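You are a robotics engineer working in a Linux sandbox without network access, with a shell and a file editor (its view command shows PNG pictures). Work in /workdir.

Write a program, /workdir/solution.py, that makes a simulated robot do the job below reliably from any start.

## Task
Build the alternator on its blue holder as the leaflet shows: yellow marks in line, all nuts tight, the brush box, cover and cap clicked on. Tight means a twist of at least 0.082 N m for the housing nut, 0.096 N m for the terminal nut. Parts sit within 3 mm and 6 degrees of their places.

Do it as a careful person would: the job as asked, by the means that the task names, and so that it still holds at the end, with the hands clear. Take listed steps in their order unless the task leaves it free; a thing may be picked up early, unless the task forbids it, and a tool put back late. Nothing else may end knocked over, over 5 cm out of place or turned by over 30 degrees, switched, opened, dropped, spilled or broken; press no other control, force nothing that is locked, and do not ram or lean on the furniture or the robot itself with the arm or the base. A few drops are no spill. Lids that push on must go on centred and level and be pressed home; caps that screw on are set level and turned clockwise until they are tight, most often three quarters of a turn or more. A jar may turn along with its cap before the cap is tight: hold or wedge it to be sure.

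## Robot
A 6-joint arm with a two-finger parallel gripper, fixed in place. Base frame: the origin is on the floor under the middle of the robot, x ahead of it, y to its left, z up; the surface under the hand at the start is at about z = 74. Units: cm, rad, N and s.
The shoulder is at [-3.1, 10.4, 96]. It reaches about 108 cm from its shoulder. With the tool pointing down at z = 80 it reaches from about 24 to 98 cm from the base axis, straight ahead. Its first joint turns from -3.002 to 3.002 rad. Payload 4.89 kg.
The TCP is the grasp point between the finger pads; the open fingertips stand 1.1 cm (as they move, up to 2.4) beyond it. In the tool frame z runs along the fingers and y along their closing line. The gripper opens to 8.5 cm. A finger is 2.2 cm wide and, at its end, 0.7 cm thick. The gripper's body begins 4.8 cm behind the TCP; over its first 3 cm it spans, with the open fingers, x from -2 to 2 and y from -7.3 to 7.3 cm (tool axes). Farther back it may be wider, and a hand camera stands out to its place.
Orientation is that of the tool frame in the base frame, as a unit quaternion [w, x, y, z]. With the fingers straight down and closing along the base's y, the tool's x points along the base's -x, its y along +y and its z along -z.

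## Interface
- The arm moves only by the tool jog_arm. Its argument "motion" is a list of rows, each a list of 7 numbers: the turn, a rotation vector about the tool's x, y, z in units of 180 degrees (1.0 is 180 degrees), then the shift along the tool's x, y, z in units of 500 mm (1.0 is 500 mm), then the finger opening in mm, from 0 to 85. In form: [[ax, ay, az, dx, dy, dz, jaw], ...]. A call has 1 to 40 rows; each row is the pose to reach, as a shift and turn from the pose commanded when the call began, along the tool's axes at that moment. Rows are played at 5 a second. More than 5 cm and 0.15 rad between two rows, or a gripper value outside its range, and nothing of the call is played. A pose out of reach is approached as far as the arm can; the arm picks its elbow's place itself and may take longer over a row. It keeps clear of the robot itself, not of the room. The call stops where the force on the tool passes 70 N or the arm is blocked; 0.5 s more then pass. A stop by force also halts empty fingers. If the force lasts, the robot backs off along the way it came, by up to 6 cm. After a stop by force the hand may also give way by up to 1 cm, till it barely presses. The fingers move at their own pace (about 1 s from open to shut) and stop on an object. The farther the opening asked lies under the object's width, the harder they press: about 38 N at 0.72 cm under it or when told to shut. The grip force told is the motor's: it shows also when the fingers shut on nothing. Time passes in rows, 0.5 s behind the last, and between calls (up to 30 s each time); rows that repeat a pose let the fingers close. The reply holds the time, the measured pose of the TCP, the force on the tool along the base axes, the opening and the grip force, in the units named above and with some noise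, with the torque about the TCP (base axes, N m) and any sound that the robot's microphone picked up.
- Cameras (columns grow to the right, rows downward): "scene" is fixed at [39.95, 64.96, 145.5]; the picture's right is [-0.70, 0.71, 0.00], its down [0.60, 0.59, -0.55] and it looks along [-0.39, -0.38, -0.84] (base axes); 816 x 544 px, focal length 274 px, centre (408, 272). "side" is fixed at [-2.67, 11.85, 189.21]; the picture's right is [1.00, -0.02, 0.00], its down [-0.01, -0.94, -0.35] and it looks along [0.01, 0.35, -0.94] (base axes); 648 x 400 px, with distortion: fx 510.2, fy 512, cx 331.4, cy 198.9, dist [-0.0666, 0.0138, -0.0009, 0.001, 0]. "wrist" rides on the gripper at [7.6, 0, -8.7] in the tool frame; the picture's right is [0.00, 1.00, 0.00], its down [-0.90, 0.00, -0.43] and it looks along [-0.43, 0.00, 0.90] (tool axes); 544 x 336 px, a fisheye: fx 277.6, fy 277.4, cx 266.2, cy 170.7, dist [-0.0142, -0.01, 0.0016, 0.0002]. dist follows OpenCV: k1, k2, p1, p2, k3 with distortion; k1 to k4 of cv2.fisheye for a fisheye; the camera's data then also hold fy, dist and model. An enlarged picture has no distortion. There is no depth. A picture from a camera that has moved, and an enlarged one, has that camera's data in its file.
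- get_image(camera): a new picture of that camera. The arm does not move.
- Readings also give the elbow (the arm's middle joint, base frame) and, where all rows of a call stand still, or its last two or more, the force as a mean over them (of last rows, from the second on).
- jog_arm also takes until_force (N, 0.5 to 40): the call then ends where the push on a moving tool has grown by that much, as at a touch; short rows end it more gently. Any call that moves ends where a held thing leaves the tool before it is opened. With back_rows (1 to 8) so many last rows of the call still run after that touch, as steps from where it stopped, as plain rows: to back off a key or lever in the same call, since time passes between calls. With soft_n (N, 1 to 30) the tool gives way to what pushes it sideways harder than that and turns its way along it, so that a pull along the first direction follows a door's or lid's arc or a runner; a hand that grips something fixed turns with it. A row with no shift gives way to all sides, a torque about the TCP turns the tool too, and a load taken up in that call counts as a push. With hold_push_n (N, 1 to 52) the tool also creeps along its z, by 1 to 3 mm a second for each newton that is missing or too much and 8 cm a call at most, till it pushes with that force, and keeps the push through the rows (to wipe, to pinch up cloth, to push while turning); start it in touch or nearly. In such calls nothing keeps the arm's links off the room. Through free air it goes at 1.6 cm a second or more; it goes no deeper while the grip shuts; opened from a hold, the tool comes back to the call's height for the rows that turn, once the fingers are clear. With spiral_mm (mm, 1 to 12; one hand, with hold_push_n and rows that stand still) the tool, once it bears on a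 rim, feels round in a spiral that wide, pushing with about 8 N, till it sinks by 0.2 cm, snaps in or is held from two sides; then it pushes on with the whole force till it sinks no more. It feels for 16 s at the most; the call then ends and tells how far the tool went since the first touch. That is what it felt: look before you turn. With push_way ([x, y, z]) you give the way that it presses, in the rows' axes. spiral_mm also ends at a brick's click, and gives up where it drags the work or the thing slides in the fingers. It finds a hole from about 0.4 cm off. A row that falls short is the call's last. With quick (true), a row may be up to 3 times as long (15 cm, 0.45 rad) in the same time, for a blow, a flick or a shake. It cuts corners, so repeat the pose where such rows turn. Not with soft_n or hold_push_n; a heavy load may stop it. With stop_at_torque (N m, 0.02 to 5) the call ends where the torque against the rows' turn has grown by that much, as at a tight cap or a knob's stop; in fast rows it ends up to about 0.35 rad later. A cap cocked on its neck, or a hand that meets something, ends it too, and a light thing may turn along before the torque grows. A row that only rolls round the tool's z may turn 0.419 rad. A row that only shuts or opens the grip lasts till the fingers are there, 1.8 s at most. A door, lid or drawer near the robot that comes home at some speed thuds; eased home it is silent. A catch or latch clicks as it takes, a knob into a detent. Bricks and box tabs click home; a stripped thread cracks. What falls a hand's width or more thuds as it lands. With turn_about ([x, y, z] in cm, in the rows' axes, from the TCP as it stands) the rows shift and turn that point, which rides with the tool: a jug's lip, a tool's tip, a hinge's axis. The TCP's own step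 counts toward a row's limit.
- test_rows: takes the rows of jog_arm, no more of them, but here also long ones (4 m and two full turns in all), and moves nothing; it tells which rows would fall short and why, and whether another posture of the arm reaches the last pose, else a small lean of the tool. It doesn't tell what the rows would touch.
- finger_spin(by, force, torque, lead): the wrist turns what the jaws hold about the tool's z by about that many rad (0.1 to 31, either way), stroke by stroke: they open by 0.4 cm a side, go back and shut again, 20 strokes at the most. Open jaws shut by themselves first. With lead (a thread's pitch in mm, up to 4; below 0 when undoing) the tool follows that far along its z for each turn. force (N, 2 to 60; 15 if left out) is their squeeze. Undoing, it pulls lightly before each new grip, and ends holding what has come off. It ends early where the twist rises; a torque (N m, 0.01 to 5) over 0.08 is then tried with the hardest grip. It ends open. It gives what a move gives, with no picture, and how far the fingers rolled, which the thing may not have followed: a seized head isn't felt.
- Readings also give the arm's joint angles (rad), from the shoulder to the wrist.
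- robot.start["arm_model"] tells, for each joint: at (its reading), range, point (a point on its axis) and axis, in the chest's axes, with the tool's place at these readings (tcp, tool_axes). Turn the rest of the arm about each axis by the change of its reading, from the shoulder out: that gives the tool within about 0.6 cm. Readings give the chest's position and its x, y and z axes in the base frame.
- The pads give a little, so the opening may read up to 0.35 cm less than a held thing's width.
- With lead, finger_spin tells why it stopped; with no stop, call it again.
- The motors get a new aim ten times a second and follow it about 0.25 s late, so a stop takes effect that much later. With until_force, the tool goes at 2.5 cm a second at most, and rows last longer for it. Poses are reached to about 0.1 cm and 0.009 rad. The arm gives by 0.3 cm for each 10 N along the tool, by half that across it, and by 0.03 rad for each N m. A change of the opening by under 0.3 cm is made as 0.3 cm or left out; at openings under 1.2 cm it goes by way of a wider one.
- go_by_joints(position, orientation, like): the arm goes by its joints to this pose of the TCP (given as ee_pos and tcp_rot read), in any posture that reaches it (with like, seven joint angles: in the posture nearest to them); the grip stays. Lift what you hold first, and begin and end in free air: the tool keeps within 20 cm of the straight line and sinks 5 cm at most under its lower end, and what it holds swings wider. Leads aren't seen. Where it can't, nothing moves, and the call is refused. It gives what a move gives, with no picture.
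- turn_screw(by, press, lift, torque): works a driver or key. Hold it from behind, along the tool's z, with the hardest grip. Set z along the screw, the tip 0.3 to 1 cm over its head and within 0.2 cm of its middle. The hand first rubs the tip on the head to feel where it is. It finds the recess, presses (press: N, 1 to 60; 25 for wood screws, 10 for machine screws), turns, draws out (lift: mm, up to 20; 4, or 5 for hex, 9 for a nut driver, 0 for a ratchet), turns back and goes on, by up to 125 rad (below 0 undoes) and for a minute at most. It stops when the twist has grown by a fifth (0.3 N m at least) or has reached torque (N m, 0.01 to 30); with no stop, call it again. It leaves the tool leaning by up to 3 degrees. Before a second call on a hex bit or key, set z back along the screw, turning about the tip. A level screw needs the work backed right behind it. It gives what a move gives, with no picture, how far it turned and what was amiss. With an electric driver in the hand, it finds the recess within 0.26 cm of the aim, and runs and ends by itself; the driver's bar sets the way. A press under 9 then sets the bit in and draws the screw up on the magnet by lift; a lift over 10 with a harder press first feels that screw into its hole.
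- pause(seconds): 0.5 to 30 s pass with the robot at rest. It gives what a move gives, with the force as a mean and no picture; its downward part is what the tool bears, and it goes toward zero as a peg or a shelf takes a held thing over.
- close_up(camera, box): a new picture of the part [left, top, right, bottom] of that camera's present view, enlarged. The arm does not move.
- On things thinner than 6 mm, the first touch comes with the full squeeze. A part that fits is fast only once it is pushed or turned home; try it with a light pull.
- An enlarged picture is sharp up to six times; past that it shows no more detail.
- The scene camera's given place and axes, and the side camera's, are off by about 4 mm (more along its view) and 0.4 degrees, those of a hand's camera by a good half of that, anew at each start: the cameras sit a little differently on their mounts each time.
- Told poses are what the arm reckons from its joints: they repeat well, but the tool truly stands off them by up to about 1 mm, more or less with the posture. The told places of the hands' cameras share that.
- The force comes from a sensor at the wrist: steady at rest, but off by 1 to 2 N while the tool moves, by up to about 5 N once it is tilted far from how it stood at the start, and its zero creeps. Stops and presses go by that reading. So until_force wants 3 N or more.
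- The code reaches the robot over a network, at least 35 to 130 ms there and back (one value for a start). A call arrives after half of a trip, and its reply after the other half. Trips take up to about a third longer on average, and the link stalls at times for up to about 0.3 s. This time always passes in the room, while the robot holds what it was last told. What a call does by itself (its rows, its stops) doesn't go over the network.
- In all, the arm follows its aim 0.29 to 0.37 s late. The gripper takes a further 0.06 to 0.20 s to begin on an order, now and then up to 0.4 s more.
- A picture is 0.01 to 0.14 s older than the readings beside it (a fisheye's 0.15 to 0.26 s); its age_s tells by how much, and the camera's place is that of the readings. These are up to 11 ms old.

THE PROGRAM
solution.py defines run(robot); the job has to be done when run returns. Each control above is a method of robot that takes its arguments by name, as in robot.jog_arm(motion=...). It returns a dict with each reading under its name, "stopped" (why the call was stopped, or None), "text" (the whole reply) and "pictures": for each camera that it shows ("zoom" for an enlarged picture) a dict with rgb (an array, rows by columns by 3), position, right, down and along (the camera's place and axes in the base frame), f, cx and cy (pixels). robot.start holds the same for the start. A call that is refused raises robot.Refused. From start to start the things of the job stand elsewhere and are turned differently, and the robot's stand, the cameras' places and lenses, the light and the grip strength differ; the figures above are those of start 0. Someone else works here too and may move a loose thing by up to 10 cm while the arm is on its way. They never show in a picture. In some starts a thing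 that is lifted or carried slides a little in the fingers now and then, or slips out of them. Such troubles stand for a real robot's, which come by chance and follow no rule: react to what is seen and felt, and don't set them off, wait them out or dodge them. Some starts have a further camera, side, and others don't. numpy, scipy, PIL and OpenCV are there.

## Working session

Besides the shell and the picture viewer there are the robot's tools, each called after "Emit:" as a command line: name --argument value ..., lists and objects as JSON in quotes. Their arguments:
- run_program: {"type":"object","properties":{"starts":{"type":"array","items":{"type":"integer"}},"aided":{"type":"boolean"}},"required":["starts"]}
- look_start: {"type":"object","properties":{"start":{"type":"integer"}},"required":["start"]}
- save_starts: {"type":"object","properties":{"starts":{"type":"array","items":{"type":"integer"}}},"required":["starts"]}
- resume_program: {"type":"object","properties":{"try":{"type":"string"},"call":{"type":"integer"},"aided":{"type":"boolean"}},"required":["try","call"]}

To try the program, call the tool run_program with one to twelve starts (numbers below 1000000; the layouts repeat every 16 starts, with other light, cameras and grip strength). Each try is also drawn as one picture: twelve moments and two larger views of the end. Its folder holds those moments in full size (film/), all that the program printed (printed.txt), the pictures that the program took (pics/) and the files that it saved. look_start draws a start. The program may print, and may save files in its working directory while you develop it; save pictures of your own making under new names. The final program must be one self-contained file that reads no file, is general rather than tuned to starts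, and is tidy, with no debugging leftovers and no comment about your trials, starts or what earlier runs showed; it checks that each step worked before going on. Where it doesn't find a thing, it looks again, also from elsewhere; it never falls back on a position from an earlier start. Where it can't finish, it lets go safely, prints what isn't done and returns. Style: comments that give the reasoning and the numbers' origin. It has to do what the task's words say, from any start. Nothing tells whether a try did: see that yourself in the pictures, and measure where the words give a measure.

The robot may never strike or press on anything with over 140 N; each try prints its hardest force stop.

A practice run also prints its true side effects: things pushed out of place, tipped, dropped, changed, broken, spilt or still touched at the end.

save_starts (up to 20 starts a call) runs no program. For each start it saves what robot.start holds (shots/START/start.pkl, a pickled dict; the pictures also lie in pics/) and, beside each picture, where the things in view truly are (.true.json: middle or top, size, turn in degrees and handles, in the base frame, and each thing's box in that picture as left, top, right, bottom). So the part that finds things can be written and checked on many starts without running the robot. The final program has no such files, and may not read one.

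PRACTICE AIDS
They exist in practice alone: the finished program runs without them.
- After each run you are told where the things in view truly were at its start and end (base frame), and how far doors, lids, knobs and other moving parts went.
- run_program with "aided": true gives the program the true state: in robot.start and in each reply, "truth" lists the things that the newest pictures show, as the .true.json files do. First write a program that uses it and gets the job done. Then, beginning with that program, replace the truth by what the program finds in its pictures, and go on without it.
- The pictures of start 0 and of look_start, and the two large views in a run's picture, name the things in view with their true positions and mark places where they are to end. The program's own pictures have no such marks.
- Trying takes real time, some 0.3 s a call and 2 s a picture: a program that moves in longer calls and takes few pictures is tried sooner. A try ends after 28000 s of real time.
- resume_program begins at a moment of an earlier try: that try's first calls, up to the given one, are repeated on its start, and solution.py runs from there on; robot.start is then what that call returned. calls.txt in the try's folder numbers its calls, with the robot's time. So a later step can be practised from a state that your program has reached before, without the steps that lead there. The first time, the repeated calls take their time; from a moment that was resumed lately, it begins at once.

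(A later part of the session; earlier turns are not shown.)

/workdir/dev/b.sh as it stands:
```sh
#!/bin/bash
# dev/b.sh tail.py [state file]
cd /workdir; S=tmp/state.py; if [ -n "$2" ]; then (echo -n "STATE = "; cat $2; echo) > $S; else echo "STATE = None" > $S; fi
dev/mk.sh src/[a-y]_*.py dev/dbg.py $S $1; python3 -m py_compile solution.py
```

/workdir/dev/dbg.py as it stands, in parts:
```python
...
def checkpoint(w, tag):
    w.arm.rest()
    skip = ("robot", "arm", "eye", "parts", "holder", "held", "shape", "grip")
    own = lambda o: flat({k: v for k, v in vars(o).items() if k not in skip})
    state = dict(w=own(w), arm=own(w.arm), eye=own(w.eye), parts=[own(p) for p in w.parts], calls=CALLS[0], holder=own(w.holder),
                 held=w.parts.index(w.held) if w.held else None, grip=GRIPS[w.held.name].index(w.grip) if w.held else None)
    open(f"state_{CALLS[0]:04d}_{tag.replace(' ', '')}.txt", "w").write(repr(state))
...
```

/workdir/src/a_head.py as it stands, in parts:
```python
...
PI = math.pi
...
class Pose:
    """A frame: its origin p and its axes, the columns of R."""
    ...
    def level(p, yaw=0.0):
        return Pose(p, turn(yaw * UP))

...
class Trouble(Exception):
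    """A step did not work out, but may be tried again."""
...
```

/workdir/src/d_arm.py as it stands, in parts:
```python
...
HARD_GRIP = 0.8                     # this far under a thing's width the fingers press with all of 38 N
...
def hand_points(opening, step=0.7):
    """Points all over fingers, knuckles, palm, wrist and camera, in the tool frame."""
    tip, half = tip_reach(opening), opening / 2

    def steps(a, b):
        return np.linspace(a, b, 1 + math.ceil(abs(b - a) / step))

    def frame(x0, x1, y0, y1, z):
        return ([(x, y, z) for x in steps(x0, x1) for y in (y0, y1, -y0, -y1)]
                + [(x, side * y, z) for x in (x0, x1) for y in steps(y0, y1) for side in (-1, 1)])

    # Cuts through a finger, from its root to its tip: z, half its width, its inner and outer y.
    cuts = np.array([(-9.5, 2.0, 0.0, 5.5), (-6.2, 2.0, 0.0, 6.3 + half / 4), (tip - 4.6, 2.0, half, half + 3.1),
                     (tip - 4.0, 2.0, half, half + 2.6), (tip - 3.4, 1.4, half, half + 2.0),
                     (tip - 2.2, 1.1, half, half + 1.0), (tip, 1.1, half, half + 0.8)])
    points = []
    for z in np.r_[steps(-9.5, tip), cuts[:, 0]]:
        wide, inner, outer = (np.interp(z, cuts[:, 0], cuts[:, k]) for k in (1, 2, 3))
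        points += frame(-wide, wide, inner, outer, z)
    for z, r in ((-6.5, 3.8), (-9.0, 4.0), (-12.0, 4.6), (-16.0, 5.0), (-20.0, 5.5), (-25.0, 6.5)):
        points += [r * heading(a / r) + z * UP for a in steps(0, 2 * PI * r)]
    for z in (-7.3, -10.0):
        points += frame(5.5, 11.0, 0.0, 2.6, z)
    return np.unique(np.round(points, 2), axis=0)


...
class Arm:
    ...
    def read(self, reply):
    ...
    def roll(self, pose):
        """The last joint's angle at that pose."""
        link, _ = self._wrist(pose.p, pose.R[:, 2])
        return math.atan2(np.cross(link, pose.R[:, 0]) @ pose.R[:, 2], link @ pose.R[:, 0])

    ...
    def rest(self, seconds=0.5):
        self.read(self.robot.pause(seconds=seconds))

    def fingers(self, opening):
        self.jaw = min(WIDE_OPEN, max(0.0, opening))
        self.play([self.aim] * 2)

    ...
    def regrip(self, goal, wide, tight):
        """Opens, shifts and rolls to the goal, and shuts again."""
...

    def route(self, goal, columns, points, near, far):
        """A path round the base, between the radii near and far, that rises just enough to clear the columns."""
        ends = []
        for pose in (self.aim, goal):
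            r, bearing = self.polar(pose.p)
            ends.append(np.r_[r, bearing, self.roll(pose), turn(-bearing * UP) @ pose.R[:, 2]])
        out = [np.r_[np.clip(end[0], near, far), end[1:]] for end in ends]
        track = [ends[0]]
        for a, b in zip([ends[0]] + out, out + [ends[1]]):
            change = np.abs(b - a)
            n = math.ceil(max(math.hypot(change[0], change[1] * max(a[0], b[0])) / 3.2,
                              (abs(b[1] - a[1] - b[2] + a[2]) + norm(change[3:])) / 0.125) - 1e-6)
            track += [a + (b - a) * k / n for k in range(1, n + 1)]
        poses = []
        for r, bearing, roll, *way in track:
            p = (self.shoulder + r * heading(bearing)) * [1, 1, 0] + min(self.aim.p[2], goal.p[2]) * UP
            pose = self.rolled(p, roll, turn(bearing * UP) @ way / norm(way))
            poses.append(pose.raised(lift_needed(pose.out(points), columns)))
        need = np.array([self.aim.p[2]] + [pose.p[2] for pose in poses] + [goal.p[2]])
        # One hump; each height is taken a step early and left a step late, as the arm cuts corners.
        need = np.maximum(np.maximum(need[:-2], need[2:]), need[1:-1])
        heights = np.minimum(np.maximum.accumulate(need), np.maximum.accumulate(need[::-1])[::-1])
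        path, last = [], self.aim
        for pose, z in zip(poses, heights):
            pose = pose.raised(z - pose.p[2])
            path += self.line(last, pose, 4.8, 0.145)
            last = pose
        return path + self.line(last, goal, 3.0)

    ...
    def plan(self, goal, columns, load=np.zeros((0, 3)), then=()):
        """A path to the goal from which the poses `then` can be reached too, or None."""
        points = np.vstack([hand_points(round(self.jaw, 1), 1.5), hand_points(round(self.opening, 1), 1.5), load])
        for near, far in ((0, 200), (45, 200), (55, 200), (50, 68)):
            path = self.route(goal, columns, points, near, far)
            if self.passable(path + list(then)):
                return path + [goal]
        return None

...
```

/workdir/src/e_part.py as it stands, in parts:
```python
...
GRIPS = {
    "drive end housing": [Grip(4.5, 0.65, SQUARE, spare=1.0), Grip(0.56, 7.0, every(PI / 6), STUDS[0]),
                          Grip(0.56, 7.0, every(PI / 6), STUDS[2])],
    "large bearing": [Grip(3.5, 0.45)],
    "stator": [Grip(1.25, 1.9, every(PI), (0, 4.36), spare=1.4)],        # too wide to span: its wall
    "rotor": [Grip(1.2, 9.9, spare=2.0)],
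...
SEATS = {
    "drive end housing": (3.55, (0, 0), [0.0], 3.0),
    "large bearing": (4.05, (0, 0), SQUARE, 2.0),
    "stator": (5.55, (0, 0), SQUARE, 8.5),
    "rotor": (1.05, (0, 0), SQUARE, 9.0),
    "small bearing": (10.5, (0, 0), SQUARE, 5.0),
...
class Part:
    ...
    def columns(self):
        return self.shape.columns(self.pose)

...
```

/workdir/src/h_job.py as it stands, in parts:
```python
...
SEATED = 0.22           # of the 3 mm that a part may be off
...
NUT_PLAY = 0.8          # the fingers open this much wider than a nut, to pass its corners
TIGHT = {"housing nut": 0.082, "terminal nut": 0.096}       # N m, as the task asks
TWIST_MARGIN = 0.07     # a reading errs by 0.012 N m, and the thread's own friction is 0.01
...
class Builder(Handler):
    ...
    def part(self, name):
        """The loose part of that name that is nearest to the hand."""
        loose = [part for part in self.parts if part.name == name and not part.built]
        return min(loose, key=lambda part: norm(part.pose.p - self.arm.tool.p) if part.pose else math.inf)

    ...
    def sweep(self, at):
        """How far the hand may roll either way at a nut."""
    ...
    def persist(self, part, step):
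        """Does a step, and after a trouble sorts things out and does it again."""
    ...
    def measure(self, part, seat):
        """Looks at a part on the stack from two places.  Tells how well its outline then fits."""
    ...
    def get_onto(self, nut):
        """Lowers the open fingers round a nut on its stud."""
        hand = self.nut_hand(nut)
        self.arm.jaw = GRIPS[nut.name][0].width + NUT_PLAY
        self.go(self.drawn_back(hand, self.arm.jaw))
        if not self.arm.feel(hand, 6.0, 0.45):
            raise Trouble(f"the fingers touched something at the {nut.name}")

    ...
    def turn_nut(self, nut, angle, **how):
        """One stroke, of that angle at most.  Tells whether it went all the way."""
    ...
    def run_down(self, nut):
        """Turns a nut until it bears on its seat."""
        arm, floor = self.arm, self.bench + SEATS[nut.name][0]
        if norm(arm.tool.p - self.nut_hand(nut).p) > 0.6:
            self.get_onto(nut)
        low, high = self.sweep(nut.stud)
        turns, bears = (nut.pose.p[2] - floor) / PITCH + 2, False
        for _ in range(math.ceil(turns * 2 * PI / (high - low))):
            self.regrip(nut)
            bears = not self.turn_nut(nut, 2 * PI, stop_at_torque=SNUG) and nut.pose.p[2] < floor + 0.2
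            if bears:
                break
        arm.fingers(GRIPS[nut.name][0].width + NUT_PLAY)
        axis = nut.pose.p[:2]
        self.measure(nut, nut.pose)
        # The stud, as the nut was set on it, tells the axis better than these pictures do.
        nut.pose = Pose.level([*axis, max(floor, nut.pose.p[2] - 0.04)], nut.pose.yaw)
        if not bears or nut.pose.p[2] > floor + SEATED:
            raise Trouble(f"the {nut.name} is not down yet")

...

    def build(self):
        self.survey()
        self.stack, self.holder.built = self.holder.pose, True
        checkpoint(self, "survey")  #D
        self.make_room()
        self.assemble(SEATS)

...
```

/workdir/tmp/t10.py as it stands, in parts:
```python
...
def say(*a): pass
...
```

```bash
cd /workdir; python3 - <<'E'
p='src/d_arm.py'; s=open(p).read()
s=s.replace('''    for z in (-7.3, -10.0):
        points += frame(5.5, 11.0, 0.0, 2.6, z)
''','''    for z in (-7.8, -12.0):     # the camera on its bracket, and the box opposite to it
        points += [(x, y, z) for x in steps(3.7, 10.4) for y in steps(-2.6, 2.6)]
        points += [(x, y, z) for x in steps(-5.7, -3.7) for y in steps(-1.9, 1.9)]
''').replace("palm, wrist and camera, in","palm, wrist and what it carries, in")
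s=s.replace('''    def route(self, goal, columns, points, near, far):
        """A path round the base, between the radii near and far, that rises just enough to clear the columns."""''','''    def route(self, goal, columns, points, near, far, swing):
        """A path round the base, between the radii near and far, that rises just enough to clear the columns.

        A far end is left or approached at a slant, by that swing in bearing."""''')
s=s.replace("out = [np.r_[np.clip(end[0], near, far), end[1:]] for end in ends]","out = [np.r_[np.clip(end[0], near, far), end[1] + swing * (end[0] > far), end[2:]] for end in ends]")
s=s.replace('''        for near, far in ((0, 200), (45, 200), (55, 200), (50, 68)):
            path = self.route(goal, columns, points, near, far)''','''        for detour in ((0, 200, 0), (45, 200, 0), (55, 200, 0), (50, 68, 0), (50, 68, 0.3), (50, 68, -0.3)):
            path = self.route(goal, columns, points, *detour)''')
open(p,'w').write(s)

p='src/h_job.py'; s=open(p).read()
a=s.index('        arm.fingers(GRIPS[nut.name][0].width + NUT_PLAY)\n        axis'); b=s.index('    def build(self):')
s=s[:a]+'''        if not self.leave_nut(nut) or not bears:
            raise Trouble(f"the {nut.name} is not down yet")

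    def leave_nut(self, nut):
        """Lets go of a nut and measures it.  Tells whether it is down on its seat."""
        axis, floor = nut.pose.p[:2], self.bench + SEATS[nut.name][0]
        self.arm.fingers(GRIPS[nut.name][0].width + NUT_PLAY)
        self.measure(nut, nut.pose)
        # The stud, as the nut was set on it, tells the axis better than these pictures do.
        nut.pose = Pose.level([*axis, max(floor, nut.pose.p[2] - 0.04)], nut.pose.yaw)
        return nut.pose.p[2] < floor + SEATED

    def tighten(self, nut):
        """Turns a nut on in small steps, until it stands the twist that makes it tight.  Tells how far it went."""
        arm, width, wanted = self.arm, GRIPS[nut.name][0].width, TIGHT[nut.name] + TWIST_MARGIN
        self.get_onto(nut)
        zero = 0.0
        for _ in range(3):
            arm.rest()
            zero += arm.torque[2] / 3
        arm.fingers(width - HARD_GRIP)
        twists, turned = [0.0], 0.0
        while turned < 2 * PI:
            if arm.roll(arm.aim) > self.sweep(nut.stud)[1] - 0.05:
                self.regrip(nut)
            # On a nut that stands fast the twist grows by up to 0.8 N m a radian, so no step overshoots.
            step = max(0.05, 1.2 * (wanted - twists[-1]))
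            self.turn_nut(nut, step)
            twists.append(arm.torque[2] - zero)
            turned += step
            # Where the flats have prised the fingers this far apart, they are about to slip over the corners.
            if min(twists[-2:]) > wanted or arm.opening > 1.1 * width and twists[-1] > wanted - TWIST_MARGIN / 2:
                say("tight", nut.name, zero, np.array(twists), turned)  #D
                nut.tight = True
                break
        if not self.leave_nut(nut) or not nut.tight:
            nut.tight = False
            raise Trouble(f"the {nut.name} is not tight yet")
        return turned

    def fasten(self, name, studs):
        """All the nuts of a kind are run down before any is made tight."""
        nuts = []
        for stud in studs:
            nut = self.part(name)
            self.persist(nut, functools.partial(self.start_nut, nut, stud))
            self.persist(nut, functools.partial(self.run_down, nut))
            nuts.append(nut)
            checkpoint(self, name)  #D
        # A nut that still goes a good way draws the housing down, and may slacken those before it.
        for _ in range(3):
            turned = [self.persist(nut, functools.partial(self.tighten, nut)) for nut in nuts]
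            if max(turned[1:], default=0.0) < 0.8:
                break

'''+s[b:]
open(p,'w').write(s)
E
python3 tmp/t10.py 2>&1 | tail -70; echo > dev/r0.py; dev/b.sh dev/r0.py
```

```text
0 0 s
     EARLY bush [10.  2.] lean 0.0 grip 0 room 0.7 back 6 -> [18.  8.]
1 0 s
     EARLY rotor [-12.   2.] lean 0.0 grip 0 room 2.0 back 6 -> [-27. -28.]
     EARLY regulator [-5. 11.] lean 0.0 grip 0 room 1.4 back 4 -> [-18.  -7.]
     LATE housing nut r=86 [48. 10.] lean -0.4 grip 1 room 0.7 back 5
2 0 s
     EARLY rectifier [ -1. -13.] lean 0.0 grip 0 room 2.0 back 4 -> [ 21. -28.]
     LATE terminal nut r=88 [45. 11.] lean -0.2 grip 0 room 1.7 back 2
3 1 s
     EARLY sleeve [-5. 10.] lean 0.0 grip 0 room 1.1 back 2 -> [ 12. -13.]
     EARLY housing nut [ 3. 10.] lean 0.0 grip 0 room 2.0 back 4 -> [  3. -13.]
20 1 s
     EARLY rotor [ 5. -8.] lean 0.0 grip 0 room 2.0 back 6 -> [-18. -28.]
     EARLY small bearing [-8. -8.] lean 0.2 grip 0 room 1.1 back 3 -> [-27. -19.]
     EARLY housing nut [-3. 10.] lean 0.0 grip 1 room 2.0 back 2 -> [ 12. -13.]
     LATE slip ring housing r=91 [-34.  19.] lean -0.2 grip 1 room 2.0 back 5
21 1 s
     EARLY rotor [-16.  -1.] lean 0.0 grip 0 room 2.0 back 6 -> [-45. -13.]
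     EARLY sleeve [-9. 10.] lean -0.2 grip 0 room 1.3 back 3 -> [-18.  -4.]
     EARLY housing nut [14. 11.] lean -0.4 grip 1 room 1.2 back 4 -> [30.  8.]
     LATE slip ring housing r=94 [-41.  10.] lean -0.2 grip 0 room 2.0 back 3
     LATE cover r=93 [34. 23.] lean -0.2 grip 1 room 2.0 back 3
22 0 s
     EARLY rotor [-9.  7.] lean 0.0 grip 0 room 2.0 back 6 -> [-30.  -1.]
     EARLY housing nut [ 4. 11.] lean 0.0 grip 0 room 2.0 back 4 -> [ 15. -10.]
     LATE slip ring housing r=94 [-33.  18.] lean -0.2 grip 0 room 2.0 back 3
23 0 s
     EARLY rotor [-4.  7.] lean 0.0 grip 0 room 2.0 back 6 -> [-24. -22.]
     LATE cover r=95 [38. 18.] lean -0.4 grip 1 room 2.0 back 3
25 1 s
     EARLY rotor [3. 8.] lean 0.0 grip 0 room 2.0 back 6 -> [-24.  -7.]
     EARLY brush box [  5. -10.] lean 0.0 grip 1 room 1.6 back 4 -> [ 27. -16.]
     LATE housing nut r=27 [  5. -28.] lean 0.2 grip 0 room 2.0 back 3
     LATE bush r=73 [47.  6.] lean -0.4 grip 0 room 1.6 back 3
26 1 s
     EARLY rotor [-4. 10.] lean 0.0 grip 0 room 2.0 back 6 -> [-27.  -4.]
     EARLY small bearing [-15.   2.] lean -0.4 grip 0 room 1.1 back 4 -> [-39.  -4.]
     EARLY rectifier [19. 10.] lean -0.4 grip 0 room 2.0 back 3 -> [ 12. -19.]
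     EARLY terminal nut [-1. -9.] lean 0.0 grip 0 room 1.8 back 2 -> [ -6. -13.]
27 0 s
     EARLY large bearing [ -6. -10.] lean 0.0 grip 0 room 1.7 back 4 -> [ -3. -13.]
28 0 s
     EARLY housing nut [-7.  9.] lean 0.0 grip 1 room 1.4 back 2 -> [-30.   8.]
     EARLY housing nut [-2.  9.] lean 0.0 grip 1 room 1.9 back 2 -> [27.  5.]
29 1 s
     EARLY rotor [-3. -7.] lean 0.0 grip 0 room 2.0 back 6 -> [  6. -25.]
     EARLY housing nut [-2. 12.] lean 0.0 grip 1 room 1.7 back 2 -> [ 15. -19.]
     EARLY housing nut [11.  0.] lean 0.2 grip 1 room 0.2 back 6 -> [24. -4.]
     LATE small bearing r=98 [40. 24.] lean -0.4 grip 0 room 1.6 back 2
     LATE slip ring housing r=92 [-32.  16.] lean -0.2 grip 0 room 1.7 back 3
30 0 s
     EARLY rotor [-11.   4.] lean 0.0 grip 0 room 2.0 back 6 -> [-33.  -7.]
     EARLY housing nut [ -7. -10.] lean 0.0 grip 1 room 1.9 back 2 -> [ 12. -19.]
     LATE cover r=101 [40. 21.] lean -0.6 grip 1 room 2.0 back 3
     LATE bush r=95 [26. 21.] lean -0.6 grip 0 room 0.9 back 4
31 1 s
     EARLY housing nut [7. 9.] lean 0.0 grip 0 room 1.4 back 4 -> [27. 14.]
     EARLY cap [-1.  8.] lean 0.0 grip 0 room 1.4 back 4 -> [-18.  -4.]
     LATE brush box r=97 [24. 33.] lean 0.85 grip 1 room 1.0 back 4
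```

Emit:
run_program --starts '[0,1,2,3]' --aided true

```text
start 0: the program ran to its end; ended at 342 s after 263 calls; force stops 0; side effects: none; picture: runs/025_start0/film.png
truly, at the start (base frame, cm): drive end housing middle [1.6, 38.5, 78.9], turned 67.0 degrees; large bearing middle [8.3, 68.2, 74.5], turned 77.0 degrees; wound stator middle [-17.7, 52.4, 76.2], turned 0.0 degrees; small rotor middle [-31.0, 52.9, 80.9], turned -44.0 degrees; small bearing middle [33.8, 35.9, 74.4], turned 52.0 degrees; bearing sleeve middle [-11.9, 36.3, 74.5], turned 49.0 degrees; slip ring housing middle [-37.2, 73.3, 79.0], turned -137.0 degrees; small rectifier middle [28.1, 54.9, 75.0], turned -149.0 degrees; blue regulator middle [15.6, 44.1, 75.0], turned 48.0 degrees; terminal bush middle [12.7, 58.7, 75.2], turned -32.0 degrees; housing nut middle [17.0, 33.1, 74.5], turned 56.0 degrees; housing nut middle [15.8, 50.9, 74.5], turned 43.0 degrees; housing nut middle [35.4, 74.1, 74.5], turned -45.0 degrees; housing nut middle [25.9, 47.2, 74.5], turned -178.0 degrees; brush box middle [37.9, 61.5, 75.0], turned -144.0 degrees; end cover middle [32.4, 83.1, 76.3], turned 171.0 degrees
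truly, at the end (base frame, cm): drive end housing middle [2.8, 56.7, 82.5], turned 0.0 degrees; large bearing middle [2.5, 56.7, 78.6], turned 47.0 degrees; wound stator middle [2.4, 56.6, 81.8], turned -17.0 degrees; small rotor middle [-39.4, 48.2, 77.9], turned -54.0 degrees; small bearing middle [33.8, 35.9, 74.4], turned 52.0 degrees; bearing sleeve middle [-11.9, 36.3, 74.5], turned 49.0 degrees; slip ring housing middle [-37.2, 73.3, 79.0], turned -137.0 degrees; small rectifier middle [28.1, 54.9, 75.0], turned -149.0 degrees; blue regulator middle [15.6, 44.1, 75.0], turned 48.0 degrees; terminal bush middle [20.5, 64.5, 75.2], turned -39.0 degrees; housing nut middle [17.0, 33.1, 74.5], turned 56.0 degrees; housing nut middle [15.8, 50.9, 74.5], turned 43.0 degrees; housing nut middle [35.4, 74.1, 74.5], turned -45.0 degrees; housing nut middle [25.9, 47.2, 74.5], turned -178.0 degrees; brush box middle [37.9, 61.5, 75.0], turned -144.0 degrees; end cover middle [32.4, 83.1, 76.3], turned 171.0 degrees
044 -0.002] r=[-0.001 -0.003 -0.002]
[101 152s] hand large bearing [ 2.487 56.8   81.11 ] 1.58 tilt 0.008 sup 0.88 d=[0. 0. 0.] r=[0. 0. 0.]
[103 155s] lowered depth 0.804 tips 5.349 F [ 0.  -0.6  0.6] T [ 0.1  -0.04  0.02] w 3.48 stopped in row 6: the force on 
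[108 164s] pushed  tips 5.120 F [-0.13 -3.89 14.33] T [-0.08  0.08  0.03] w 0.0  
[108 164s]    over seat 0.01 
[116 172s] CONFIRM large bearing [-0.043  0.039  4.052] off [-0.044  0.038  0.002] tilt 0.008 yaw 0.000 sup [0.9   0.9   0.608 0.608]
Done: large bearing.
[120 178s] look stator [-17.706  52.512  74.094] -0.0 tilt 0.000 sup 0.81 
[123 185s] gripped stator 1.25 [ 0.54 -0.7   0.19] [ 0.015 -0.001  0.056] lean 0.0
[124 185s] grip stator [-17.658  52.62   74.101] -1.309 tilt 0.001 sup 0.74 d=[-0.092 -0.075 -0.006] r=[-0.001 -0.    -0.   ]
[128 191s] hand stator [ 2.566 56.805 87.835] -1.568 tilt 0.008 sup 0.50 d=[-0.062 -0.002  1.218] r=[ 0.001 -0.009  0.001]
[130 198s] lowered depth 0.344 tips 9.044 F [-0.3  0.1 -6.3] T [-0.01 -0.28  0.  ] w 1.28 stopped in row 30: the force o 
[131 216s] spiral depth -0.329 tips 8.254 F [0.44 0.38 0.88] T [ 0.   -0.14 -0.17] w 1.25  
[132 217s] lowered depth -0.329 tips 8.254 F [10.7  8.1  1.3] T [-0.02 -0.16 -0.17] w 1.25  
[140 227s] CONFIRM stator [-0.108 -0.035  5.562] off [-0.108 -0.036  0.012] tilt 0.003 yaw -0.000 sup [0.63  0.639 0.353 0.327]
Done: stator.
[144 233s] look rotor [-30.986  52.955  74.11 ] -0.0 tilt 0.000 sup 0.68 
[147 241s] gripped rotor 1.16 [ 0.26 -0.15 -0.05] [-0.024  0.015  0.01 ] lean 0.0
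[148 241s] grip rotor [-31.003  52.94   74.09 ] 2.095 tilt 0.003 sup 0.65 d=[0.005 0.022 0.021] r=[-0.002 -0.002 -0.001]
Trying again: the arm did not get through: stopped in row 6: the held thing left the tool; the commanded pose is now the measured one.
[161 252s] search rotor [-31.019  52.818  74.117]
[164 256s] look rotor [-31.058  52.917  74.119] -0.027 tilt 0.000 sup 0.65 
[167 264s] gripped rotor 0.32 [ 0.26  0.42 -0.51] [0.008 0.023 0.001] lean 0.0
Trying again: the fingers did not get the rotor.
[175 274s] look rotor [-32.127  52.333  74.065] 0.0 tilt 0.000 sup 0.09 
Trying again: the rotor is not where it was.
[185 279s] search rotor None
[192 289s] search rotor None
[217 314s] search rotor None
[260 334s] search rotor None
Stopped, as the rotor was not found.  Not done: slip ring housing, cover, rectifier, rotor, regulator, bush, brush box, sleeve, small bearing, housing nut, housing nut, housing nut, housing nut, cap, terminal nut.

start 1: the program ran to its end; ended at 412 s after 278 calls; force stops 0; side effects: none; picture: runs/025_start1/film.png
truly, at the start (base frame, cm): drive end housing middle [26.1, 37.8, 78.9], turned -61.0 degrees; large bearing middle [77.8, 34.5, 74.5], turned 165.0 degrees; wound stator middle [26.2, 65.4, 76.2], turned -69.0 degrees; small rotor middle [41.7, 55.2, 80.9], turned -100.0 degrees; small bearing middle [46.7, 13.6, 74.4], turned 80.0 degrees; bearing sleeve middle [35.5, 44.7, 74.5], turned 162.0 degrees; slip ring housing middle [2.7, 60.9, 79.0], turned -108.0 degrees; small rectifier middle [65.0, 36.6, 75.0], turned 162.0 degrees; blue regulator middle [52.9, 57.1, 75.0], turned -38.0 degrees; terminal bush middle [60.9, 19.6, 75.2], turned -132.0 degrees; housing nut middle [60.1,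 25.6, 74.5], turned 150.0 degrees; housing nut middle [89.8, 18.7, 74.5], turned -126.0 degrees; housing nut middle [33.8, 29.0, 74.5], turned 71.0 degrees; housing nut middle [66.9, 26.5, 74.5], turned -65.0 degrees; brush box middle [46.8, 33.3, 75.0], turned 112.0 degrees; end cover middle [75.9, 17.7, 76.3], turned 38.0 degrees
truly, at the end (base frame, cm): drive end housing middle [49.1, 45.2, 82.5], turned -45.0 degrees; large bearing middle [49.0, 45.4, 78.6], turned 143.0 degrees; wound stator middle [48.9, 45.4, 81.8], turned -98.0 degrees; small rotor middle [14.8, 49.2, 77.9], turned -58.0 degrees; small bearing middle [46.7, 13.6, 74.4], turned 80.0 degrees; bearing sleeve middle [35.5, 44.7, 74.5], turned 162.0 degrees; slip ring housing middle [2.7, 60.9, 79.0], turned -108.0 degrees; small rectifier middle [65.0, 36.6, 75.0], turned 162.0 degrees; blue regulator middle [33.4, 55.2, 75.0], turned -20.0 degrees; terminal bush middle [60.9, 19.6, 75.2], turned -132.0 degrees; housing nut middle [60.1, 25.6, 74.5], turned 150.0 degrees; housing nut middle [89.8, 18.7, 74.5], turned -126.0 degrees; housing nut middle [33.8, 29.0, 74.5], turned 71.0 degrees; housing nut middle [66.9, 26.5, 74.5], turned -65.0 degrees; brush box middle [46.8, 33.3, 75.0], turned 112.0 degrees; end cover middle [75.9, 17.7, 76.3], turned 38.0 degrees
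-0.0 tilt 0.000 sup 1.00 
[137 233s] gripped large bearing 3.47 [-0.35 -0.07 -0.43] [0.038 0.067 0.02 ] lean -0.4
[138 233s] grip large bearing [70.531 41.807 74.045] 0.781 tilt 0.003 sup 0.96 d=[0.006 0.074 0.006] r=[-0.    -0.002  0.005]
[143 239s] hand large bearing [48.385 23.555 77.017] 0.72 tilt 0.003 sup 0.95 d=[0. 0. 0.] r=[0. 0. 0.]
[145 243s] set down large bearing [48.39  23.525 74.057] -0.02
[152 249s] look large bearing [48.451 23.563 73.938] 0.0 tilt 0.000 sup 0.92 
[156 256s] gripped large bearing 3.47 [ 0.37 -0.17 -0.25] [ 0.009  0.057 -0.03 ] lean 0.0
[157 256s] grip large bearing [48.397 23.627 73.976] 0.785 tilt 0.004 sup 0.91 d=[-0.008  0.083 -0.039] r=[-0.001 -0.004  0.001]
[162 263s] hand large bearing [48.923 45.48  81.162] 0.793 tilt 0.007 sup 0.92 d=[0. 0. 0.] r=[0. 0. 0.]
[164 266s] lowered depth 0.886 tips 5.328 F [-0.7  0.8  0.4] T [-0.06 -0.11  0.02] w 3.47 stopped in row 7: the force on 
[169 275s] pushed  tips 5.110 F [-2.91 -2.34 13.69] T [-0.05  0.08  0.02] w 0.0  
[169 275s]    over seat 0.0 
[177 284s] CONFIRM large bearing [-0.042  0.031  4.029] off [-0.009  0.052 -0.021] tilt 0.011 yaw -0.000 sup [0.907 0.904 0.604 0.604]
Done: large bearing.
[181 290s] look stator [26.217 65.469 74.062] -0.0 tilt 0.000 sup 0.83 
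[184 297s] gripped stator 1.29 [-0.44 -1.1  -0.16] [ 0.004  0.003 -0.022] lean 0.0
[185 297s] grip stator [26.163 65.602 74.069] 1.309 tilt 0.000 sup 0.79 d=[-0.114  0.087 -0.008] r=[-0.  0. -0.]
[189 304s] hand stator [48.942 45.486 88.986] 0.788 tilt 0.005 sup 0.81 d=[-0.031  0.003  0.137] r=[-0.004  0.001  0.   ]
[191 312s] lowered depth -0.092 tips 7.464 F [ 0.4  0.1 -4.9] T [ 0.11  0.21 -0.01] w 1.29 stopped in row 30: the force o 
[199 321s] CONFIRM stator [-0.002 -0.018  5.558] off [-0.015 -0.012  0.008] tilt 0.004 yaw -0.000 sup [0.598 0.605 0.381 0.322]
Done: stator.
[205 328s] look rotor [10.098 44.552 74.1  ] 0.0 tilt 0.000 sup 0.67 
[209 335s] gripped rotor 0.39 [-0.56 -0.06  0.42] [ 0.052 -0.002  0.   ] lean 0.0
Trying again: the fingers did not get the rotor.
[219 346s] look rotor [10.702 45.294 74.054] -0.0 tilt 0.000 sup 0.17 
Trying again: the rotor is not where it was.
[228 356s] search rotor None
[232 361s] search rotor None
[256 384s] search rotor None
[275 406s] search rotor None
Stopped, as the rotor was not found.  Not done: slip ring housing, cover, rectifier, rotor, regulator, bush, brush box, sleeve, small bearing, housing nut, housing nut, housing nut, housing nut, cap, terminal nut.

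start 2: the program ran to its end; ended at 1409 s after 777 calls; force stops 0; side effects: none; picture: runs/025_start2/film.png
truly, at the start (base frame, cm): drive end housing middle [59.1, 10.2, 78.9], turned -90.0 degrees; large bearing middle [40.2, -21.8, 74.5], turned -29.0 degrees; wound stator middle [40.2, 26.9, 76.2], turned 24.0 degrees; small rotor middle [35.2, 8.5, 80.9], turned -75.0 degrees; small bearing middle [39.8, -55.0, 74.4], turned -4.0 degrees; bearing sleeve middle [43.7, -49.7, 74.5], turned -14.0 degrees; slip ring housing middle [65.0, 29.8, 79.0], turned -23.0 degrees; small rectifier middle [47.5, -10.3, 75.0], turned 33.0 degrees; blue regulator middle [54.6, -32.5, 75.0], turned 150.0 degrees; terminal bush middle [61.6, -47.3, 75.2], turned -161.0 degrees; housing nut middle [58.2, -42.2, 74.5], turned -150.0 degrees; housing nut middle [49.2, -18.4, 74.5], turned -175.0 degrees; housing nut middle [50.1, -37.3, 74.5], turned -168.0 degrees; housing nut middle [63.3, -34.5, 74.5], turned -102.0 degrees; brush box middle [46.0, -28.4, 75.0], turned 123.0 degrees; end cover middle [78.6, -41.2, 76.3], turned -96.0 degrees
truly, at the end (base frame, cm): drive end housing middle [61.7, -12.8, 82.5], turned -90.0 degrees; large bearing middle [61.7, -12.5, 78.6], turned 2.0 degrees; wound stator middle [61.7, -12.5, 81.8], turned -19.0 degrees; small rotor middle [61.7, -12.5, 81.9], turned -92.0 degrees; small bearing middle [61.7, -12.5, 85.0], turned 40.0 degrees; bearing sleeve middle [61.7, -12.5, 85.0], turned 31.0 degrees; slip ring housing middle [61.7, -12.5, 87.5], turned -90.0 degrees; small rectifier middle [63.0, -12.5, 87.1], turned -90.0 degrees; blue regulator middle [58.1, -12.6, 87.1], turned 90.0 degrees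; terminal bush middle [60.3, -15.8, 89.2], turned -139.0 degrees; housing nut middle [57.9, -17.3, 86.6], turned -173.0 degrees; housing nut middle [66.0, -16.8, 86.6], turned -9.0 degrees; housing nut middle [66.0, -8.1, 86.6], turned -99.0 degrees; housing nut middle [57.9, -7.6, 86.6], turned 24.0 degrees; brush box middle [61.0, -12.5, 88.2], turned -91.0 degrees; end cover middle [61.7, -12.5, 88.4], turned -90.0 degrees
[ 1.82 -0.49  0.47] [0.016 0.043 0.006] lean 0.0
[699 1251s] grip terminal nut [ 66.54  -51.596  74.028] -3.004 tilt 0.001 sup 0.95 d=[0.028 0.001 0.008] r=[0.    0.001 0.008]
[703 1261s] hand terminal nut [ 60.304 -15.925  95.206] 0.554 tilt 0.003 sup 0.96 d=[0. 0. 0.] r=[0. 0. 0.]
[705 1262s] stud stud [ 60.364 -15.838  92.537] 0.0 tilt 0.000 sup 1.00 d=[0.033 0.027 0.   ] r=[-0. -0.  0.]
[707 1266s] lowered depth 0.749 tips 17.455 F [ 2.1 -0.3  0.7] T [ 0.1   0.31 -0.02] w 1.39 stopped in row 9: the force on 
[708 1270s]   stroke 5.30 z 16.873 w 1.39 F [0.5 0.3 5.3] T 0.0  
[710 1279s]   stroke 5.24 z 16.769 w 1.39 F [ 3.9  1.4 -0.4] T 0.02  
[712 1287s]   stroke 5.23 z 16.665 w 1.39 F [-0.2 -2.4 -0.4] T 0.02  
[714 1296s]   stroke 5.24 z 16.561 w 1.39 F [ 1.2 -0.2 -3.9] T -0.03  
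[716 1306s]   stroke 5.24 z 16.457 w 1.39 F [ 1.9 -0.5  2.5] T 0.02  
[718 1317s]   stroke 5.24 z 16.353 w 1.39 F [ 2.  -0.6 -3. ] T -0.02  
[720 1327s]   stroke 5.24 z 16.248 w 1.39 F [ 2.  -0.6  2.1] T 0.01  
[722 1334s]   stroke 1.13 z 16.226 w 1.39 F [ 1.4 -1.  -0.4] T -0.12 stopped in row 5: the torque grew by the 
[730 1343s] CONFIRM terminal nut [ 3.314 -1.294 16.312] off [0.014 0.032 0.087] tilt 0.012 yaw -0.008 sup [0.834 0.834 0.552 0.592]
[738 1356s]   stroke 0.19 z 16.273 w 1.39 F [ 1.5 -0.7 -0.1] T 0.19  
[739 1357s]   stroke 0.05 z 16.272 w 1.39 F [ 1.9 -0.9 -0.3] T 0.2  
[739 1357s] tight terminal nut 0.0 [0.   0.19 0.2 ] 0.249
[747 1366s] CONFIRM terminal nut [ 3.315 -1.333 16.323] off [-0.026  0.031  0.056] tilt 0.001 yaw 0.004 sup [0.821 0.83  0.591 0.598]
Done: terminal nut.
[751 1372s] look cap [ 41.368 -40.865  74.056] 0.0 tilt 0.000 sup 0.93 
[754 1380s] gripped cap 1.48 [ 1.31 -0.77 -0.52] [ 0.032 -0.025  0.067] lean 0.0
[755 1380s] grip cap [ 41.394 -40.907  74.011] 1.048 tilt 0.001 sup 0.93 d=[ 0.024 -0.044  0.045] r=[ 0.001 -0.    -0.   ]
[759 1386s] hand cap [ 60.306 -15.82   95.221] 1.182 tilt 0.003 sup 0.87 d=[0. 0. 0.] r=[0. 0. 0.]
[761 1388s] stud stud [ 60.344 -15.879  92.537] -0.0 tilt 0.000 sup 0.83 d=[ 0.014 -0.015  0.   ] r=[-0. -0. -0.]
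[763 1391s] SOUND heard: snap
[763 1391s] lowered depth 0.274 tips 18.017 F [ 2.1  0.7 -2.2] T [0.11 0.27 0.  ] w 1.48 stopped in row 8: the force on snap
[764 1394s] pressed depth 0.004 tips 17.747 F [-1.73  1.88 16.33] T [ 0.13  0.3  -0.03] w 1.48  
[773 1404s] CONFIRM cap [ 3.298 -1.301 17.397] off [0.026 0.092 0.202] tilt 0.005 yaw -0.000 sup [0.8   0.843 0.846 0.643]
Done: cap.
The alternator is built.

start 3: the program ran to its end; ended at 1472 s after 853 calls; force stops 0; side effects: none; picture: runs/025_start3/film.png
truly, at the start (base frame, cm): drive end housing middle [41.0, 7.2, 78.9], turned -125.0 degrees; large bearing middle [58.8, 15.8, 74.5], turned 174.0 degrees; wound stator middle [42.8, 42.3, 76.2], turned 11.0 degrees; small rotor middle [69.2, 11.8, 81.2], turned -123.0 degrees; small bearing middle [73.4, -32.1, 74.4], turned 82.0 degrees; bearing sleeve middle [71.3, 2.2, 74.5], turned 101.0 degrees; slip ring housing middle [59.5, 34.9, 79.0], turned 64.0 degrees; small rectifier middle [67.5, -24.1, 75.0], turned -11.0 degrees; blue regulator middle [53.5, -35.2, 75.0], turned -155.0 degrees; terminal bush middle [54.5, -26.8, 75.2], turned -178.0 degrees; housing nut middle [35.1, -35.4, 74.5], turned -178.0 degrees; housing nut middle [71.3, -5.0, 74.5], turned 150.0 degrees; housing nut middle [63.7, -15.7, 74.5], turned -74.0 degrees; housing nut middle [43.2, -31.9, 74.5], turned 28.0 degrees; brush box middle [60.8, -35.2, 75.0], turned 156.0 degrees; end cover middle [75.3, -44.2, 76.3], turned -15.0 degrees
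truly, at the end (base frame, cm): drive end housing middle [61.7, -2.8, 82.5], turned -90.0 degrees; large bearing middle [61.7, -2.6, 78.6], turned 142.0 degrees; wound stator middle [61.7, -2.6, 81.8], turned -34.0 degrees; small rotor middle [61.7, -2.6, 81.9], turned -115.0 degrees; small bearing middle [61.7, -2.6, 85.0], turned 97.0 degrees; bearing sleeve middle [61.7, -2.6, 85.0], turned 123.0 degrees; slip ring housing middle [61.7, -2.6, 87.5], turned -90.0 degrees; small rectifier middle [63.0, -2.5, 87.1], turned -90.0 degrees; blue regulator middle [58.1, -2.5, 87.1], turned -90.0 degrees; terminal bush middle [60.3, -5.9, 89.2], turned -155.0 degrees; housing nut middle [57.9, -7.4, 86.6], turned -173.0 degrees; housing nut middle [57.9, 2.3, 86.6], turned -76.0 degrees; housing nut middle [66.0, -6.9, 86.6], turned -89.0 degrees; housing nut middle [66.0, 1.8, 86.6], turned -33.0 degrees; brush box middle [61.0, -2.6, 88.2], turned -90.0 degrees; end cover middle [61.7, -2.6, 88.4], turned -90.0 degrees
 ] r=[-0.  0.  0.]
[775 1320s] lowered depth 2.101 tips 18.845 F [0.2 0.  1.3] T [ 0.02  0.09 -0.01] w 1.4 stopped in row 5: the force on 
[776 1328s] spiral depth 0.672 tips 17.415 F [-0.33  0.5   7.75] T [-0.05  0.05 -0.03] w 1.4 stopped in row 6: it sank and  
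[777 1329s] lowered depth 0.672 tips 17.415 F [1.4 4.4 1.5] T [ 0.05 -0.01 -0.01] w 1.4 stopped in row 3: the force on 
[778 1333s]   stroke 5.30 z 16.797 w 1.4 F [2.2 5.  1.6] T 0.01  
[780 1342s]   stroke 5.23 z 16.693 w 1.4 F [5.4 4.3 0.4] T 0.01  
[782 1351s]   stroke 5.24 z 16.588 w 1.4 F [5.  3.8 1.2] T 0.0  
[784 1361s]   stroke 5.23 z 16.484 w 1.4 F [ 0.7 -0.5 -1.2] T -0.01  
[786 1370s]   stroke 5.23 z 16.380 w 1.4 F [ 1.3 -0.3  0.8] T -0.01  
[788 1379s]   stroke 5.24 z 16.276 w 1.4 F [-0.1  0.  -1.6] T -0.01  
[790 1388s]   stroke 5.23 z 16.172 w 1.4 F [-2.8 -2.3  0.4] T 0.01  
[792 1395s]   stroke 1.06 z 16.209 w 1.4 F [0.8 1.1 0.7] T -0.11 stopped in row 5: the torque grew by the 
[800 1405s] CONFIRM terminal nut [ 3.333 -1.323 16.406] off [-0.008 -0.003  0.169] tilt 0.004 yaw -0.009 sup [0.838 0.838 0.539 0.564]
[808 1419s]   stroke 0.19 z 16.355 w 1.4 F [-0.5 -0.6  0.8] T 0.13  
[809 1420s]   stroke 0.06 z 16.354 w 1.4 F [-3.  -1.7  1.6] T 0.17  
[810 1420s]   stroke 0.05 z 16.353 w 1.43 F [-0.2  0.1  1.3] T 0.18  
[811 1422s]   stroke 0.05 z 16.352 w 1.43 F [-2.8 -1.1  1.3] T 0.21  
[811 1422s] tight terminal nut 0.007 [0.    0.123 0.163 0.173 0.203] 0.35
[819 1431s] CONFIRM terminal nut [ 3.32  -1.339 16.339] off [-0.024  0.01  -0.02 ] tilt 0.011 yaw 0.029 sup [0.855 0.855 0.546 0.582]
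Done: terminal nut.
[825 1437s] look cap [38.503 -9.645 74.033] -0.0 tilt 0.000 sup 0.92 
[829 1444s] gripped cap 1.48 [-0.52 -0.04  1.65] [ 0.037 -0.025 -0.01 ] lean 0.0
[830 1444s] grip cap [38.503 -9.693 73.997] 1.048 tilt 0.002 sup 0.92 d=[ 0.042 -0.024  0.036] r=[ 0.001 -0.002 -0.   ]
[835 1450s] hand cap [60.532 -5.788 95.197] 1.189 tilt 0.004 sup 0.90 d=[0. 0. 0.] r=[0. 0. 0.]
[837 1451s] stud stud [60.466 -5.863 92.507] -0.0 tilt 0.000 sup 0.89 d=[-0.05  -0.037  0.   ] r=[-0.  0. -0.]
[839 1455s] lowered depth 0.440 tips 18.087 F [-0.5  0.9  2.8] T [-0.12 -0.07  0.  ] w 1.48 stopped in row 7: the force on 
[840 1457s] SOUND heard: snap
[840 1457s] pressed depth -0.080 tips 17.567 F [-3.    1.18 14.99] T [ 0.08  0.08 -0.01] w 1.48  snap
[849 1467s] CONFIRM cap [ 3.346 -1.303 17.499] off [0.038 0.02  0.291] tilt 0.004 yaw 0.000 sup [0.802 0.813 0.816 0.833]
Done: cap.
The alternator is built.
```

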